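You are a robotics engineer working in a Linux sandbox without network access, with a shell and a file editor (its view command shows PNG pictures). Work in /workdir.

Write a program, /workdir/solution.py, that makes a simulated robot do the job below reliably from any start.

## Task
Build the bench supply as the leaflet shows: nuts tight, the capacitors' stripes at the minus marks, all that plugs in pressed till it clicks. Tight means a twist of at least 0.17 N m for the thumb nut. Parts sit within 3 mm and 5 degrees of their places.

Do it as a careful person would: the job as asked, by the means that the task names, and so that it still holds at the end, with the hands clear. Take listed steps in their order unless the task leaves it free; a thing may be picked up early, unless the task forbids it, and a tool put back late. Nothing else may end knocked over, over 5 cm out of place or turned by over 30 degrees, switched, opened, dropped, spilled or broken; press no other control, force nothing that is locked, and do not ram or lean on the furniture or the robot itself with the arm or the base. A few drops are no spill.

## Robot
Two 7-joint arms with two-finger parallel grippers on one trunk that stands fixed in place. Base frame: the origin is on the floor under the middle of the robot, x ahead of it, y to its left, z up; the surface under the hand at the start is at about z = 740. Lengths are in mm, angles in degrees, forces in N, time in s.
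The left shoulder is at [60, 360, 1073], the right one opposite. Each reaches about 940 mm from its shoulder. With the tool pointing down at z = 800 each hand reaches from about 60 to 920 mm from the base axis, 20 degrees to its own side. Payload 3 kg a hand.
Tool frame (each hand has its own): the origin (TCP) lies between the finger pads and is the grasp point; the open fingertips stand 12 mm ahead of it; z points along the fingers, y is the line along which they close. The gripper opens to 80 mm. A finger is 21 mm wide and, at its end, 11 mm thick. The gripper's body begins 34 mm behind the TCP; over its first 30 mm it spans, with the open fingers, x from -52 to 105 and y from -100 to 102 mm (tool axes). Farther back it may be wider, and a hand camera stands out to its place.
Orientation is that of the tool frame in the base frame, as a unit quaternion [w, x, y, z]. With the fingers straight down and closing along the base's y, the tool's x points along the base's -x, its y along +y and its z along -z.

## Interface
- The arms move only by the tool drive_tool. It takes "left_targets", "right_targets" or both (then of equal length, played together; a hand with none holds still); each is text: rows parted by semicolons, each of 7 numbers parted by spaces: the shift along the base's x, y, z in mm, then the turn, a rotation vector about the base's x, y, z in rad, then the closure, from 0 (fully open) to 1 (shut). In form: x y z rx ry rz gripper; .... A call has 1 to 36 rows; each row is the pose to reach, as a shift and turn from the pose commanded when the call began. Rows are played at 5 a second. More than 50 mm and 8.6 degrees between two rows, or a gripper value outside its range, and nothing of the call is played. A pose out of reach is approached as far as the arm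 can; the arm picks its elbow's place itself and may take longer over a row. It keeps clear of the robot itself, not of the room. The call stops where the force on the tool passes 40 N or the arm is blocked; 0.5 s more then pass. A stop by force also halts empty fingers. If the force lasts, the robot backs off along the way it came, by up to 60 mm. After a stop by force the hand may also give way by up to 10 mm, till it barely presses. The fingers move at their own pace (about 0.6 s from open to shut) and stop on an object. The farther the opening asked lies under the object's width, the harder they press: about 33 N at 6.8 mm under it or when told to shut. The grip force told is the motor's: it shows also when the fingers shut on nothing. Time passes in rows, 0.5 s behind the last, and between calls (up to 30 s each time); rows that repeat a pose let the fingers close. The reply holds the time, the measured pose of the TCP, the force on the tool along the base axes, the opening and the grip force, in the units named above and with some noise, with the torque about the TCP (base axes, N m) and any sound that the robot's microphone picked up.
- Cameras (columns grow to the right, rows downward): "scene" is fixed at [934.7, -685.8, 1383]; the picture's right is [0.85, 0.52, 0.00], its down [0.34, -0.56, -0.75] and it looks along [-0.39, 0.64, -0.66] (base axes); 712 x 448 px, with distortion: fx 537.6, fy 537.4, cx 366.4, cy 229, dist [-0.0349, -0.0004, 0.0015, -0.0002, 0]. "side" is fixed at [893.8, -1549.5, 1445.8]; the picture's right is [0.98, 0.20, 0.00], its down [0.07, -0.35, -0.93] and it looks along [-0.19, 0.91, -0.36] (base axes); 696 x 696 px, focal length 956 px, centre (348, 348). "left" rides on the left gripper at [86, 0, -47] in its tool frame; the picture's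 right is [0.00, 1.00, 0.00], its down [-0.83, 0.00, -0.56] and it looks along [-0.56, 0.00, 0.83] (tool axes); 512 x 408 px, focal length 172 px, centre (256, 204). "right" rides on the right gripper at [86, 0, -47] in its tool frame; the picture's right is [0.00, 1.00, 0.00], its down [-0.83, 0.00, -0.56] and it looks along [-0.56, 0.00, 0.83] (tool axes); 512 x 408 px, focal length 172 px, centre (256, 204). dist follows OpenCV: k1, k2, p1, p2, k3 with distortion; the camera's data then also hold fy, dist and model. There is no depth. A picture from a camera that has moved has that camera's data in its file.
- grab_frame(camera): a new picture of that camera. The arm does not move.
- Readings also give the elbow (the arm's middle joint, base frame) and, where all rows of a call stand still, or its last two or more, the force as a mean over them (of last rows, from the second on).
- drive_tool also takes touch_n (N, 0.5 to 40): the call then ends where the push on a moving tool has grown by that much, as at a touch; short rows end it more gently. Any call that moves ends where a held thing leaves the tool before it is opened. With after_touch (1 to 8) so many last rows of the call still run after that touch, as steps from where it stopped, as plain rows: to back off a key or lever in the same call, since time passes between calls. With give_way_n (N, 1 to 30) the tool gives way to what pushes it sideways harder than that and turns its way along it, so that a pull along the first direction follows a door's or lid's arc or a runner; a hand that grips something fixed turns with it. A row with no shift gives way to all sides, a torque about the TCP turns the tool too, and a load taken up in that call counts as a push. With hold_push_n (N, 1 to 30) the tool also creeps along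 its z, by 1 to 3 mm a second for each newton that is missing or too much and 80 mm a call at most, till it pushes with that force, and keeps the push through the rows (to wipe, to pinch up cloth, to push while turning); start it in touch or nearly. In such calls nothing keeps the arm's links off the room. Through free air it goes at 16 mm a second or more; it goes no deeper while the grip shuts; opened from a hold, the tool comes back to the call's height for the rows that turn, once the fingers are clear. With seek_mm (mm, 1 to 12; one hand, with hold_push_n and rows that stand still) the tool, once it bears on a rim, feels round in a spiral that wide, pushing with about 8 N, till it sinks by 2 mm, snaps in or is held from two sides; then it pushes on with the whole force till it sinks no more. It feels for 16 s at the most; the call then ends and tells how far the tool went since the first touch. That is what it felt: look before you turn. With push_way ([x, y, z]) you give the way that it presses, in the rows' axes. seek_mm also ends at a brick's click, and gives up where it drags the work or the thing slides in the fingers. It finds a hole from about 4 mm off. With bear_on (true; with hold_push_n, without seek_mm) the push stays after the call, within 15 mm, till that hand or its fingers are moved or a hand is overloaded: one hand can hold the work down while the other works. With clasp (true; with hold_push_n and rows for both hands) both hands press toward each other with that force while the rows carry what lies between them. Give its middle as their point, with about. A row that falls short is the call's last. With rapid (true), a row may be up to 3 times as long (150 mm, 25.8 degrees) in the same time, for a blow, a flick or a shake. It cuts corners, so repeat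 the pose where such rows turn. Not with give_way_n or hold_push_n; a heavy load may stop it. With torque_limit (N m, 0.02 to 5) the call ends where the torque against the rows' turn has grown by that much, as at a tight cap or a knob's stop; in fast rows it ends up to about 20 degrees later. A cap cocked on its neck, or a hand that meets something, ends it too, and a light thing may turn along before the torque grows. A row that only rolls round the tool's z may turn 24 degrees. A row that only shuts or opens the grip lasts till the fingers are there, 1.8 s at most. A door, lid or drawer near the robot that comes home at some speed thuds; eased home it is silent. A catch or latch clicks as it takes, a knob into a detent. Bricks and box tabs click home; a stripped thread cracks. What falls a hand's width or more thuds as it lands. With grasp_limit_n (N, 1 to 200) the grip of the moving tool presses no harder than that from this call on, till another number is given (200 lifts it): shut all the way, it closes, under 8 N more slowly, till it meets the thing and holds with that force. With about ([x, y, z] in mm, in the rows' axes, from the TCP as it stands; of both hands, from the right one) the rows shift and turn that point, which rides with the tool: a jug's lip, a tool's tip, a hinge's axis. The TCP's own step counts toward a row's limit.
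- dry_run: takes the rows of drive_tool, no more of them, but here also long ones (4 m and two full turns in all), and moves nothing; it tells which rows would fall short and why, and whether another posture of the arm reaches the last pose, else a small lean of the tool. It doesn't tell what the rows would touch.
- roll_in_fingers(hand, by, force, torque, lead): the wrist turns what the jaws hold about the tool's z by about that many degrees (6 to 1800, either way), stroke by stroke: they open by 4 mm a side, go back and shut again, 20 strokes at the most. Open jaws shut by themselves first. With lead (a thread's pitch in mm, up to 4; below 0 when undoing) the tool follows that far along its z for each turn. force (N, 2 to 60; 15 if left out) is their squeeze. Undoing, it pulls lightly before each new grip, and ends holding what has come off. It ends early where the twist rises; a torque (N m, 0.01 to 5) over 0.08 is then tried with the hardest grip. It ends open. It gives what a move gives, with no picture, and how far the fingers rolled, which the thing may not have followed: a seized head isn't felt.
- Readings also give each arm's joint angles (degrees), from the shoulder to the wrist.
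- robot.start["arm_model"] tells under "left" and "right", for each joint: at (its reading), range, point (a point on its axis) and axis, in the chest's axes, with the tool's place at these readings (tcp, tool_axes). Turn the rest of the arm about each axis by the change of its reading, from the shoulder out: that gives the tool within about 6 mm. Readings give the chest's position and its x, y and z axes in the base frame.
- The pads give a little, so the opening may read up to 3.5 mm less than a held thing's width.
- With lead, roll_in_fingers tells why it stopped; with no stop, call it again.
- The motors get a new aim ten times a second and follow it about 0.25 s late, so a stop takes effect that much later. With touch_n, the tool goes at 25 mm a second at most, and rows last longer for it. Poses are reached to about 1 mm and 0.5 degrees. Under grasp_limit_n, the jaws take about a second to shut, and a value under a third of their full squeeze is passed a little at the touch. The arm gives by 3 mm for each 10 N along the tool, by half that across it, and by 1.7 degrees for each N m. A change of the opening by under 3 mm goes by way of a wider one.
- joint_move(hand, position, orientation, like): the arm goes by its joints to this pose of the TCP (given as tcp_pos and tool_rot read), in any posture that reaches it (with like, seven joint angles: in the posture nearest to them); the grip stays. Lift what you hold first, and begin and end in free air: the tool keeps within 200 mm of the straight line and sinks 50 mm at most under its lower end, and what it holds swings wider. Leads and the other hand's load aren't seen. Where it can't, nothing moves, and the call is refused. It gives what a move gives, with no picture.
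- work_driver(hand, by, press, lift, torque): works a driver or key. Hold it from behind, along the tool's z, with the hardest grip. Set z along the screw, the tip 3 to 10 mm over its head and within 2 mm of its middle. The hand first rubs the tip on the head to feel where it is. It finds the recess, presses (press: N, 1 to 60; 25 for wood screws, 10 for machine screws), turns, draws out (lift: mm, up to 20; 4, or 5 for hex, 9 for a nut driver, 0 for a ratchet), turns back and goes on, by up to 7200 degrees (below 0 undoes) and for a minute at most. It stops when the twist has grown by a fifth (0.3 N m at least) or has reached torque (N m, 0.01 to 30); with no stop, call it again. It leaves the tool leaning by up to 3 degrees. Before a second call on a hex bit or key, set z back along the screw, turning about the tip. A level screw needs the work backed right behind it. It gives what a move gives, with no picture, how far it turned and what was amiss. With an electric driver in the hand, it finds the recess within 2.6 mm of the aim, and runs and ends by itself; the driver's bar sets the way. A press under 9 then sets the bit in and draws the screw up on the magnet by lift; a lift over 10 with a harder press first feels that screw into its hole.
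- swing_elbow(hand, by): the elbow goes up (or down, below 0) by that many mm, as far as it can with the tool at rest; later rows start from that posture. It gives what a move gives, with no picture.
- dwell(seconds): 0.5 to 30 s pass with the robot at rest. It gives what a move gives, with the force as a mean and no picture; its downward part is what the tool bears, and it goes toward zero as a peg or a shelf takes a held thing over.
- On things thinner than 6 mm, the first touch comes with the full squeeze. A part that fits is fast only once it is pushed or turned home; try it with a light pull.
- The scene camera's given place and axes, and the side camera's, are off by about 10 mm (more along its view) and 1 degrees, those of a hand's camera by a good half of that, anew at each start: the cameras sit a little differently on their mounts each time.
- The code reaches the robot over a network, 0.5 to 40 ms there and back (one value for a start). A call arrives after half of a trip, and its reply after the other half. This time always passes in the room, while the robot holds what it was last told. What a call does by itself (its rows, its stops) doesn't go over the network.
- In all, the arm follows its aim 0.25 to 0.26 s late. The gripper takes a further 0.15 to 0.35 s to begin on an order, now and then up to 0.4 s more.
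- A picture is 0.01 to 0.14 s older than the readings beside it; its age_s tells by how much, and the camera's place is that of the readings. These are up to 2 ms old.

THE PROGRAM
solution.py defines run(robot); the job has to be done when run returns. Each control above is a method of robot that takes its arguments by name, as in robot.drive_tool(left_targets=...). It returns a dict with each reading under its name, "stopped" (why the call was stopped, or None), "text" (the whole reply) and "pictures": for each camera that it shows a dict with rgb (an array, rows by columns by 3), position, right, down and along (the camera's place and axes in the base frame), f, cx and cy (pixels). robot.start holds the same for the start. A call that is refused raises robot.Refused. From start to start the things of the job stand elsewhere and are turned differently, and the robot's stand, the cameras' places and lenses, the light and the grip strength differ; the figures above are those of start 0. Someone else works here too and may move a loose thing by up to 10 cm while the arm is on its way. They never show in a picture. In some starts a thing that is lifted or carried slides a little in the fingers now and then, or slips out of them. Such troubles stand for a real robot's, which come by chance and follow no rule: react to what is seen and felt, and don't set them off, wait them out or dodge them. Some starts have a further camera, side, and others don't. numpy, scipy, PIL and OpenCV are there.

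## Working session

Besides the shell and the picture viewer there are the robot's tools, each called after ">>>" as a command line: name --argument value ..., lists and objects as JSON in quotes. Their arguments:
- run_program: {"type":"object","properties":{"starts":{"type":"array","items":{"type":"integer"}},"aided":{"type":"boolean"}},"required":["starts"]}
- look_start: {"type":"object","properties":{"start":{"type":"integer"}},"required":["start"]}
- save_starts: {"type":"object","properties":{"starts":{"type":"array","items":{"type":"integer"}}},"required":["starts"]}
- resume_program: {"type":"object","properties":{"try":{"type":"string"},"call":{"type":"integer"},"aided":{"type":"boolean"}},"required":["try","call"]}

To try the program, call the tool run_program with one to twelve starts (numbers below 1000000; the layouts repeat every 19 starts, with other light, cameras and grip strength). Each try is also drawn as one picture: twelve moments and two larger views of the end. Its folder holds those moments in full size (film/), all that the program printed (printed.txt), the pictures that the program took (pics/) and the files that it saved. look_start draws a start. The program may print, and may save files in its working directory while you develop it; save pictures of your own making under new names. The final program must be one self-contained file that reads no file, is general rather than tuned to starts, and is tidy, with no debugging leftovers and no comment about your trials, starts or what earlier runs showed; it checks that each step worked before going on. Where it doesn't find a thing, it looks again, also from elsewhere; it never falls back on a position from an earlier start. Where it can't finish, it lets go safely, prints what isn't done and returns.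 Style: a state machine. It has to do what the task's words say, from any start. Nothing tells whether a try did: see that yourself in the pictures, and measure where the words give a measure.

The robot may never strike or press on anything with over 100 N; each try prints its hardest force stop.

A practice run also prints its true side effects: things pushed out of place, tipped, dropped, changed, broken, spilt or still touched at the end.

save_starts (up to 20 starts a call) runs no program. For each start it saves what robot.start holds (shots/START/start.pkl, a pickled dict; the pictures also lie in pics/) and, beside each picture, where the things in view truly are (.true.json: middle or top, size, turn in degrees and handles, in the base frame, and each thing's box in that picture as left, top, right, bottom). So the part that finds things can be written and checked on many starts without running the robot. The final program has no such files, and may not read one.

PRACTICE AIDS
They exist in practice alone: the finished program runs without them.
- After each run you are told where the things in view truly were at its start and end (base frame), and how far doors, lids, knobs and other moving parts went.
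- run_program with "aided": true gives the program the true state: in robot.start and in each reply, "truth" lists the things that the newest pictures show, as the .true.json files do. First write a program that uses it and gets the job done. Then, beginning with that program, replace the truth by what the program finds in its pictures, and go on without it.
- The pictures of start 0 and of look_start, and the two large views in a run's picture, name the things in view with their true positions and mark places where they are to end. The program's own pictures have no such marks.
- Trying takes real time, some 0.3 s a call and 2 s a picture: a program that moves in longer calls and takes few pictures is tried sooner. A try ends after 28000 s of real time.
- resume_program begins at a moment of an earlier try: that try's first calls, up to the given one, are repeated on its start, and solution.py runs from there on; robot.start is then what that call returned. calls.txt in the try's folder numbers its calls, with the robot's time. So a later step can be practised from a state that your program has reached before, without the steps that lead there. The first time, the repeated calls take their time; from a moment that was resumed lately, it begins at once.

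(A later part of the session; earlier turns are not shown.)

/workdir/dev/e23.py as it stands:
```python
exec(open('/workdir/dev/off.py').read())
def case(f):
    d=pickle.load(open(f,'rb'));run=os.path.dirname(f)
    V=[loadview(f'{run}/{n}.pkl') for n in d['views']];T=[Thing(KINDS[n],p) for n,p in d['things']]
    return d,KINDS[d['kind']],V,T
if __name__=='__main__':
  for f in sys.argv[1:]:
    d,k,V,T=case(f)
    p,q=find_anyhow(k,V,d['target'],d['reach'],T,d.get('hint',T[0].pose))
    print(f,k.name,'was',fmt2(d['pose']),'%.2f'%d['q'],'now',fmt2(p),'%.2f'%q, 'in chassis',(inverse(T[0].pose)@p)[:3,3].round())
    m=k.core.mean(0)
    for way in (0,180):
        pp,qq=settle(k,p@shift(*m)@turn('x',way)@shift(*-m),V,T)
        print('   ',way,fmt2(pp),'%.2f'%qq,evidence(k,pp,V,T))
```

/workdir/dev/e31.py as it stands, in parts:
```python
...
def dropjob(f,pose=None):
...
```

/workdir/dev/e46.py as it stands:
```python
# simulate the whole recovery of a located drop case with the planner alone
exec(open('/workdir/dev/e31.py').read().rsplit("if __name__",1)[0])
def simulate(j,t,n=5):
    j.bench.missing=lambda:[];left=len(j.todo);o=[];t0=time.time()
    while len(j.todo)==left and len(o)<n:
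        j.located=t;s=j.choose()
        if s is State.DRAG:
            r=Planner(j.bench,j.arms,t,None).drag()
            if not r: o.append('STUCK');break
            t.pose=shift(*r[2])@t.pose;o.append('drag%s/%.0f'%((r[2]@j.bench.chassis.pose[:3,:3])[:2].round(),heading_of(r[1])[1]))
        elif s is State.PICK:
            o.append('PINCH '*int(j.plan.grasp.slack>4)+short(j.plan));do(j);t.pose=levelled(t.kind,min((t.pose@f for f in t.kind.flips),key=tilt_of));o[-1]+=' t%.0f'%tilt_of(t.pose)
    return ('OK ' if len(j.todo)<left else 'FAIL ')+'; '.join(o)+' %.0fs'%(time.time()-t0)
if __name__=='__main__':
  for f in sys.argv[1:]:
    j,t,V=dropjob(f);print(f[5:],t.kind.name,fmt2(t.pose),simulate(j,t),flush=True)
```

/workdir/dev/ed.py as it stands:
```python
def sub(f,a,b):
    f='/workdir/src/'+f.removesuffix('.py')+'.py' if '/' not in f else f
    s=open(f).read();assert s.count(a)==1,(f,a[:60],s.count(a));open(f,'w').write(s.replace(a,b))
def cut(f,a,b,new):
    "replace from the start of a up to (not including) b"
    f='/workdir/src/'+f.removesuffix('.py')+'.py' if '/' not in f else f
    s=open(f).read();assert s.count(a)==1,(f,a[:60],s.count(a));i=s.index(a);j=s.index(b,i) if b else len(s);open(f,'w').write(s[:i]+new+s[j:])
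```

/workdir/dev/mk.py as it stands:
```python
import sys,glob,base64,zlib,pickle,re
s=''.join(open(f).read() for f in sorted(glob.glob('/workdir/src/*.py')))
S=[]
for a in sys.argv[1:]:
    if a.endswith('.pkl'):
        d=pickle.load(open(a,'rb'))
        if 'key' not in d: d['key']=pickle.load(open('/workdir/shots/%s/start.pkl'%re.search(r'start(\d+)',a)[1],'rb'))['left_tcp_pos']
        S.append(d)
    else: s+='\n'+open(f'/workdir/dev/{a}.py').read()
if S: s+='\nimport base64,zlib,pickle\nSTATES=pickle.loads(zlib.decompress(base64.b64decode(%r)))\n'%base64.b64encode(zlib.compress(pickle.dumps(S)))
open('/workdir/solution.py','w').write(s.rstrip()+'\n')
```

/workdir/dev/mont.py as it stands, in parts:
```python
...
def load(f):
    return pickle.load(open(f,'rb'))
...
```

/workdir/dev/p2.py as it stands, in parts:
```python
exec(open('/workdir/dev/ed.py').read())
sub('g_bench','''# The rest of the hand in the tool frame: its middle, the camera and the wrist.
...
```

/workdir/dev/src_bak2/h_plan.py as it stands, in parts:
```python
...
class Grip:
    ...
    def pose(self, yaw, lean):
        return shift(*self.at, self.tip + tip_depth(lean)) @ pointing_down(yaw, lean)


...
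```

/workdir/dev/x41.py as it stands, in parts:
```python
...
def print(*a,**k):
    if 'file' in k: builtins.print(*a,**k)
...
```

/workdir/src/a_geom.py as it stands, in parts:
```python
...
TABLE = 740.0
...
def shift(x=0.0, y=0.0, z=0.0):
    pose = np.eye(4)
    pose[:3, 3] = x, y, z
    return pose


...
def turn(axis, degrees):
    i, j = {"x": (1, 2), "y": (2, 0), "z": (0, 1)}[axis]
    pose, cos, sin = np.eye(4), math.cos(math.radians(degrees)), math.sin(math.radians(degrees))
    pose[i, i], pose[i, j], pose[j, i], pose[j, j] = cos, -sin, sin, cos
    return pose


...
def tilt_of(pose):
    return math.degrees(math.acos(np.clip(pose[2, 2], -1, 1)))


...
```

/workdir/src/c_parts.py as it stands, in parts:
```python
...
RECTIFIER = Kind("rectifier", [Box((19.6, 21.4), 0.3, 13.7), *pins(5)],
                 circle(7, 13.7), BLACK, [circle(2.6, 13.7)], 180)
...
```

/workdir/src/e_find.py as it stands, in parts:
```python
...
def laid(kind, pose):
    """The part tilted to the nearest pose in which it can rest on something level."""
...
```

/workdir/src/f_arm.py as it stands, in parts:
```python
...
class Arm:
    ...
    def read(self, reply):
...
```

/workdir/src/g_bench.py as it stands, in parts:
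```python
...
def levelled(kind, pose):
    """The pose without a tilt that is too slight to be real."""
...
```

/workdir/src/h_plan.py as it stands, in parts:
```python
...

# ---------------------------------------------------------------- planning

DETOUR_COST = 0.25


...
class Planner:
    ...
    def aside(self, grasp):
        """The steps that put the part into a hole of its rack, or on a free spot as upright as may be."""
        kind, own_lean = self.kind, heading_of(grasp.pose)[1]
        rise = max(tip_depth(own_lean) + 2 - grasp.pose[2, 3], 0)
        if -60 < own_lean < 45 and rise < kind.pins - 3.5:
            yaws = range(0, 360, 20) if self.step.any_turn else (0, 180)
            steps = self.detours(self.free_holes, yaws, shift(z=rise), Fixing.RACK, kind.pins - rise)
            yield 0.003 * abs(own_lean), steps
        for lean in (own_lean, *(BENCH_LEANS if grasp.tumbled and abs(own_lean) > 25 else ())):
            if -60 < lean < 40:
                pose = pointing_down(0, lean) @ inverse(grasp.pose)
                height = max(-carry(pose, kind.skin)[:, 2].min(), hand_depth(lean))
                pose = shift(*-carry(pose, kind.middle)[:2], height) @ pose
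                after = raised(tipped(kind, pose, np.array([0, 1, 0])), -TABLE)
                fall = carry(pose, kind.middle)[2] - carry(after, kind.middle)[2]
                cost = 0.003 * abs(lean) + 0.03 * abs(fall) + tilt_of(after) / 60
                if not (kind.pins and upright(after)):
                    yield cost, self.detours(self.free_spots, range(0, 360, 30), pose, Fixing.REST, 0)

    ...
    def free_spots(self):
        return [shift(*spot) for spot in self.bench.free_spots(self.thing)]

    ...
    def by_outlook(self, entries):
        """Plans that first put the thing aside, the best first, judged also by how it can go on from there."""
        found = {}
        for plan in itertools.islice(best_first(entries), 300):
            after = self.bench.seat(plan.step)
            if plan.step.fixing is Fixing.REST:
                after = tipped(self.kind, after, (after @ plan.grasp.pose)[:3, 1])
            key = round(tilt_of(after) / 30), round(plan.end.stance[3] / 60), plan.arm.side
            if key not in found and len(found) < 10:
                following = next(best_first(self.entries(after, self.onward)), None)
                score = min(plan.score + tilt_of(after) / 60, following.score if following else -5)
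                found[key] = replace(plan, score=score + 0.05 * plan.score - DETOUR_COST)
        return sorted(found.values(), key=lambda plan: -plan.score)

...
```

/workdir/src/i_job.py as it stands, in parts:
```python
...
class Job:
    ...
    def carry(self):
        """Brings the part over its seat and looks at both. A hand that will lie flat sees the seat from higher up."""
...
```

```bash
cd /workdir; export OMP_NUM_THREADS=1; cat > /tmp/ed3.py <<'E'
exec(open('dev/ed.py').read())
sub('h_plan','''

# ---------------------------------------------------------------- planning
''','''

def awkwardness(kind, pose):
    """How far the part is from being righted. The rectifier cannot be righted at once with one pin above the other."""
    return tilt_of(pose) / 60 + 2 * abs(pose[2, 1]) * (kind is RECTIFIER)


# ---------------------------------------------------------------- planning
''')
sub('h_plan','0.03 * abs(fall) + tilt_of(after) / 60','0.03 * abs(fall) + awkwardness(kind, after)')
sub('h_plan','plan.score + tilt_of(after) / 60, following','plan.score + awkwardness(self.kind, after), following')
E
python3 /tmp/ed3.py; (python3 dev/e46.py runs/037_start228/any_w141.pkl runs/037_start228/any_w136.pkl &  python3 dev/e46.py runs/037_start228/any_w146.pkl; wait); cat > dev/e63.py <<'E'
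# every kind on every face, at a free spot: can the planner bring it home?
exec(open('/workdir/dev/e46.py').read().rsplit("if __name__",1)[0])
import multiprocessing
CASES={'rectifier':'037_start228/any_w141','relay':'037_start228/any_w121','heat sink':'037_start228/any_w207','capacitor':'037_start228/any_w095','fuse carrier':'037_start228/any_w187','panel':'037_start230/any_w157','red knob':'037_start229/any_w244'}
for f in sorted(glob.glob('runs/03[3567]_start*/any_*.pkl')):
    d=pickle.load(open(f,'rb'))
    if d['kind'] not in CASES and d['q']>.6: CASES[d['kind']]=f[5:-4]
def one(a):
    name,way,yaw=a
    j,t,V=dropjob('runs/'+CASES[name]+'.pkl');k=t.kind
    spot=j.bench.free_spots(t)[0]
    p=laid(k,turn('z',yaw)@turn(*way));m=carry(p,k.middle);p=shift(spot[0]-m[0],spot[1]-m[1],TABLE-carry(p,k.skin)[:,2].min())@p
    t.pose=levelled(k,min((p@f for f in k.flips),key=tilt_of))
    return '%s %s %d tilt %.0f '%(name,way,yaw,tilt_of(t.pose))+simulate(j,t,6)
if __name__=='__main__':
    A=[(n,w,yaw) for n in CASES if len(sys.argv)<2 or any(a in n for a in sys.argv[1:]) for w,yaw in ((('x',90),20),(('y',90),110),(('x',180),200))+(((('y',35),300),) if KINDS[n].pins else ())+(((('x',-90),250),) if KINDS[n].period==360 else ())]
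    for r in multiprocessing.Pool(2).imap(one,A,1): print(r,flush=True)
E
timeout 560 python3 dev/e63.py
```

```text
< truncated: earlier output is in /tmp/bash_jobs.1000/7ef011df4754/stdout >
46/31>-58 t0 43s
037_start228/any_w146.pkl rectifier [420.5 102.4 11.2 | yaw -30.5 tilt 90.0] OK REST-rect l-1.43>-30 t180; REST-rect l0.14/-39>25 t89; rect r0.43/31>-58 t0 50s
037_start228/any_w136.pkl rectifier [613.5 -217.5 11.0 | yaw -51.8 tilt 90.0] OK REST-rect r-1.43/-15>15 t180; REST-rect l0.20/-30>31 t89; rect r0.42/31>-58 t0 50s
rectifier ('x', 90) 20 tilt 90 OK REST-rect l-1.43/15>-15 t180; REST-rect r0.14/-39>25 t89; rect r0.44/31>-58 t0 51s
rectifier ('y', 90) 110 tilt 90 OK REST-rect l0.57/15>-30 t42; rect r0.86/15>-27 t0 14s
rectifier ('x', 180) 200 tilt 180 OK REST-rect l0.13/-30>31 t89; rect r0.42/31>-58 t0 23s
rectifier ('y', 35) 300 tilt 40 OK rect r0.91>-40 t0 0s
relay ('x', 90) 20 tilt 90 OK REST-rela l0.27/-39>15 t48; RACK-rela r0.56/-15>33 t0; rela r0.93 t0 19s
relay ('y', 90) 110 tilt 90 OK REST-rela r0.49/-30>25 t41; rela l0.84/25>-16 t0 11s
relay ('x', 180) 200 tilt 180 OK REST-rela l0.31/31>-30 t89; rela r0.83/31>-58 t0 24s
relay ('y', 35) 300 tilt 40 OK rela l0.85/-39>1 t0 0s
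heat sink ('x', 90) 20 tilt 90 OK REST-heat l0.47/-30>25 t38; heat l0.71/31>-7 t0 6s
heat sink ('y', 90) 110 tilt 90 OK REST-heat l0.49/15>-53 t28; heat l0.90/15>-13 t0 7s
heat sink ('x', 180) 200 tilt 180 OK REST-heat r0.28/36>-46 t89; heat r0.79/-46>43 t0 18s
heat sink ('y', 35) 300 tilt 90 OK REST-heat l0.52/-39>25 t29; heat l0.91/-15>14 t0 8s
capacitor ('x', 90) 20 tilt 90 OK REST-capa l-0.19 t90; RACK-capa r0.10/-46>44 t0; capa r0.94 t0 19s
capacitor ('y', 90) 110 tilt 90 OK capa r-0.22/-46>44 t0 10s
capacitor ('x', 180) 200 tilt 180 OK REST-capa l0.04/-53>25 t90; capa r0.34/-46>44 t0 44s
capacitor ('y', 35) 300 tilt 90 OK REST-capa l-0.51 t90; capa r-0.24/-46>44 t0 19s
fuse carrier ('x', 90) 20 tilt 90 OK REST-fuse r-0.62 t90; RACK-fuse r-0.32/-46>44 t0; fuse r0.91/10 t0 19s
fuse carrier ('y', 90) 110 tilt 90 OK RACK-fuse r-0.35/-46>44 t0; fuse r0.92/10 t0 10s
fuse carrier ('x', 180) 200 tilt 180 OK REST-fuse r-0.55/-30>25 t89; fuse r-0.21/-46>43 t0 31s
fuse carrier ('y', 35) 300 tilt 90 OK REST-fuse r-0.62 t90; RACK-fuse r-0.32/-46>44 t0; fuse r0.92/10 t0 19s
panel ('x', 90) 20 tilt 86 OK REST-pane l0.48/-53>33w56 t0; pane r0.92w56 t0 8s
panel ('y', 90) 110 tilt 78 OK REST-pane l0.42/15>-46w3 t0; pane r0.88w56 t0 9s
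panel ('x', 180) 200 tilt 170 OK REST-pane r0.12/-46>36w3 t80; REST-pane r0.42/25>-46w3 t0; pane r0.96w56 t0 27s
panel ('x', -90) 250 tilt 86 OK REST-pane l0.48/-53>33w56 t0; pane r0.92w56 t0 5s
red knob ('x', 90) 20 tilt 90 OK REST-red  l0.48/-30>15 t0; red  r0.92 t0 16s
red knob ('y', 90) 110 tilt 90 OK REST-red  l0.48/15>-30 t0; red  r0.92 t0 16s
red knob ('x', 180) 200 tilt 180 OK REST-red  l0.16/15>-46 t89; REST-red  l0.49>-46 t0; red  r0.92 t0 39s
transformer ('x', 90) 20 tilt 90 OK REST-tran l-0.19/-53>31 t0; tran l0.04 t0 11s
transformer ('y', 90) 110 tilt 90 OK REST-tran l-0.19/-53>31 t0; tran l0.04 t0 11s
transformer ('x', 180) 200 tilt 0 OK tran l0.03 t0 1s
clamp disc ('x', 90) 20 tilt 180 FAIL REST-clam l-2.62 t180; REST-clam l-2.60 t180; REST-clam l-2.60 t180; REST-clam l-2.60 t180; REST-clam l-2.60 t180; REST-clam l-2.60 t180 105s
clamp disc ('y', 90) 110 tilt 180 FAIL REST-clam l-2.62 t180; REST-clam l-2.60 t180; REST-clam l-2.60 t180; REST-clam l-2.60 t180; REST-clam l-2.60 t180; REST-clam l-2.60 t180 106s
clamp disc ('x', 180) 200 tilt 180 FAIL REST-clam l-2.62 t180; REST-clam l-2.60 t180; REST-clam l-2.60 t180; REST-clam l-2.60 t180; REST-clam l-2.60 t180; REST-clam l-2.60 t180 98s
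fan ('x', 90) 20 tilt 0 OK fan l0.96w41 t0 0s
fan ('y', 90) 110 tilt 90 OK REST-fan r0.13/-46>36w41 t0; fan r0.93w41 t0 5s
fan ('x', 180) 200 tilt 0 OK fan l0.93w41 t0 0s
blue knob ('x', 90) 20 tilt 90 OK REST-blue l0.48/-30>15 t0; blue l0.98 t0 13s
blue knob ('y', 90) 110 tilt 90 OK REST-blue l0.48/15>-30 t0; blue l0.98 t0 15s
blue knob ('x', 180) 200 tilt 180 OK REST-blue l0.16/-46>15 t89; REST-blue l0.49/-30>15 t0; blue l0.98 t0 42s
thumb nut ('x', 90) 20 tilt 90 OK REST-thum l0.40/-30>31 t0; thum l0.68 t0 51s
Still running in the background as job /tmp/bash_jobs.1000/7ef011df4754 (pid 10742).
```

```bash
cd /workdir; export OMP_NUM_THREADS=1; tail -n 6 /tmp/bash_jobs.1000/7ef011df4754/stdout | cut -c1-200; pkill -f e63.py; cat dev/all19.sh; timeout 500 bash dev/all19.sh 2>&1 | cut -c1-160 | tail -22; (python3 dev/ev.py > /tmp/ev_new.txt 2>&1 &)
```

```text
fan ('x', 180) 200 tilt 0 OK fan l0.93w41 t0 0s
blue knob ('x', 90) 20 tilt 90 OK REST-blue l0.48/-30>15 t0; blue l0.98 t0 13s
blue knob ('y', 90) 110 tilt 90 OK REST-blue l0.48/15>-30 t0; blue l0.98 t0 15s
blue knob ('x', 180) 200 tilt 180 OK REST-blue l0.16/-46>15 t89; REST-blue l0.49/-30>15 t0; blue l0.98 t0 42s
thumb nut ('x', 90) 20 tilt 90 OK REST-thum l0.40/-30>31 t0; thum l0.68 t0 51s
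thumb nut ('y', 90) 110 tilt 90 OK REST-thum r0.45/-39>25 t0; thum r0.69 t0 56s
export OMP_NUM_THREADS=1; cd /workdir; (python3 dev/d3.py dev/st/{0..9}.pkl > /tmp/a1 2>&1 &  python3 dev/d3.py dev/st/{10..18}.pkl > /tmp/a2 2>&1; wait); cat /tmp/a1 /tmp/a2 | python3 -c "
import sys,re
for l in sys.stdin:
    h,_,r=l.partition('s ');print(h,[(i,x.strip()) for i,x in enumerate(r.split(';')) if not re.search(r' [lr]0\.[6789]|tran l0.0|capa r0.5',x) or '-' in x.split()[0]])"
0 14 [(18, 'blue r0.18/-31')]
1 21 [(14, 'REST-fan r0.03/-38w12'), (17, 'mete r0.58/24'), (19, 'blue r-0.13/-43')]
2 15 [(14, 'REST-fan r0.17/17w12'), (19, 'blue r0.00/-31')]
3 12 [(18, 'blue r-0.12/-43')]
4 8 []
5 9 [(14, 'REST-fan r0.42/-38w41')]
6 8 []
7 9 [(14, 'REST-fan r-0.16/-43w12')]
8 8 [(14, 'REST-fan r-0.49/-48w12')]
9 10 [(14, 'REST-fan r0.53/-24w41')]
10 9 []
11 10 [(14, 'REST-fan r0.08/-48w12'), (19, 'blue r0.51/-24')]
12 14 [(14, 'REST-fan r0.18/-43w12'), (19, 'blue r-0.37/-48')]
13 14 [(14, 'REST-fan r-0.16/-43w12')]
14 9 []
15 13 [(14, 'REST-fan r0.52/24w12'), (19, 'blue r-0.14/-48')]
16 14 [(14, 'REST-fan r0.46/-31w41'), (19, 'blue r0.55')]
17 13 [(14, 'REST-fan r-0.38/-48w12'), (19, 'blue r0.37/-31')]
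18 8 [(14, 'REST-fan r-0.23/-48w12')]
```

```bash
cd /workdir; for i in $(seq 56); do if grep -q "^cpu" /tmp/ev_new.txt; then break; fi; sleep 10; done; cat /tmp/ev_new.txt | cut -c1-150; ls /tmp/ev*.txt
```

```text
032_start101/any_w103 thumb nut WRONG err 131.6 dtilt 2 q 0.81 tilt 0
032_start102/any_w060 clamp disc WRONG? err 137.3 dtilt 112 q 0.44 tilt 159
032_start102/any_w069 thumb nut right? err 0.5 dtilt 0 q 0.41 tilt 0
032_start102/any_w073 thumb nut right? err 0.4 dtilt 4 q 0.44 tilt 0
033_start105/any_w173 heat sink absent err 23.3 dtilt 0 q 0.57 tilt 90
033_start105/any_w185 heat sink WRONG err 7.4 dtilt 0 q 0.80 tilt 90
/tmp/ev.txt
/tmp/ev_new.txt
```

```bash
cd /workdir; for i in $(seq 56); do if grep -q "^cpu" /tmp/ev_new.txt; then break; fi; sleep 10; done; cat /tmp/ev_new.txt | cut -c1-150; echo OLD; cat /tmp/ev.txt | cut -c1-150
```

```text
032_start101/any_w103 thumb nut WRONG err 131.6 dtilt 2 q 0.81 tilt 0
032_start102/any_w060 clamp disc WRONG? err 137.3 dtilt 112 q 0.44 tilt 159
032_start102/any_w069 thumb nut right? err 0.5 dtilt 0 q 0.41 tilt 0
032_start102/any_w073 thumb nut right? err 0.4 dtilt 4 q 0.44 tilt 0
033_start105/any_w173 heat sink absent err 23.3 dtilt 0 q 0.57 tilt 90
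033_start105/any_w185 heat sink WRONG err 7.4 dtilt 0 q 0.80 tilt 90
033_start106/any_w161 heat sink WRONG? err 6.1 dtilt 9 q 0.49 tilt 90
board {'right': 2}
clamp disc {'right': 26, 'absent?': 2, 'WRONG?': 1}
thumb nut {'right': 24, 'WRONG': 1, 'right?': 2}
spacer {'right': 5}
capacitor {'right': 27, 'absent?': 4}
relay {'right': 16}
transformer {'right': 3}
rectifier {'right': 10}
fuse carrier {'right': 15}
heat sink {'right': 14, 'absent': 1, 'WRONG': 1, 'WRONG?': 1}
fan {'absent?': 1, 'right': 18}
cpu 8.073952533732886
OLD
032_start101/any_w092 thumb nut WRONG err 127.5 dtilt 90 q 0.97 tilt 90
032_start101/any_w097 thumb nut WRONG err 130.4 dtilt 0 q 0.98 tilt 0
032_start101/any_w103 thumb nut WRONG err 131.6 dtilt 2 q 0.83 tilt 0
032_start102/any_w060 clamp disc WRONG? err 137.3 dtilt 112 q 0.44 tilt 159
032_start102/any_w069 thumb nut right? err 0.5 dtilt 0 q 0.41 tilt 0
032_start102/any_w073 thumb nut right? err 0.4 dtilt 4 q 0.44 tilt 0
033_start104/any_w157 heat sink WRONG err 6.3 dtilt 127 q 0.74 tilt 26
033_start105/any_w043 thumb nut WRONG err 106.4 dtilt 0 q 0.76 tilt 0
033_start105/any_w173 heat sink absent err 23.3 dtilt 0 q 0.57 tilt 90
033_start105/any_w185 heat sink WRONG err 7.4 dtilt 0 q 0.80 tilt 90
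033_start106/any_w161 heat sink WRONG? err 6.1 dtilt 9 q 0.49 tilt 90
board {'right': 2}
clamp disc {'right': 26, 'absent?': 2, 'WRONG?': 1}
thumb nut {'right': 21, 'WRONG': 4, 'right?': 2}
spacer {'right': 5}
capacitor {'right': 27, 'absent?': 4}
relay {'right': 16}
transformer {'right': 3}
rectifier {'right': 10}
fuse carrier {'right': 15}
heat sink {'WRONG': 2, 'right': 13, 'absent': 1, 'WRONG?': 1}
fan {'absent?': 1, 'right': 18}
cpu 8.09087213291519

real	11m50.108s
user	19m20.824s
sys	3m40.395s
```

```bash
cd /workdir; rm -rf dev/src_bak15; cp -r src dev/src_bak15; python3 dev/mk.py; python3 dev/lint.py | tail -3; awk 'length>120' solution.py | wc -l; grep -n -i "pickle\|open(\|truth\|trial\|start 0\|debug\|log(" solution.py | grep -v "np.log(" | head; python3 -c "import solution; print('ok')"; md5sum solution.py; head -40 solution.py
```

```text
unused def let_go
unused def finish
2313
0
ok
9d5f2d4c6f7bb6b6233e95ae2298c905  solution.py
"""Builds the bench supply: a state machine that finds, picks, sets and checks each part."""
import heapq
import itertools
import math
import re
from dataclasses import dataclass, field, replace
from enum import Enum
from functools import cache, cached_property

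import cv2
import numpy as np
from scipy.ndimage import maximum_filter1d
from scipy.optimize import least_squares
from scipy.spatial import ConvexHull, KDTree
from scipy.spatial.transform import Rotation

TABLE = 740.0
UP = np.array([0.0, 0.0, 1.0])


# ---------------------------------------------------------------- poses (4 x 4, mm, degrees)

def shift(x=0.0, y=0.0, z=0.0):
    pose = np.eye(4)
    pose[:3, 3] = x, y, z
    return pose


def spin(vector):
    pose = np.eye(4)
    pose[:3, :3] = Rotation.from_rotvec(vector).as_matrix()
    return pose


def turn(axis, degrees):
    i, j = {"x": (1, 2), "y": (2, 0), "z": (0, 1)}[axis]
    pose, cos, sin = np.eye(4), math.cos(math.radians(degrees)), math.sin(math.radians(degrees))
    pose[i, i], pose[i, j], pose[j, i], pose[j, j] = cos, -sin, sin, cos
    return pose
```

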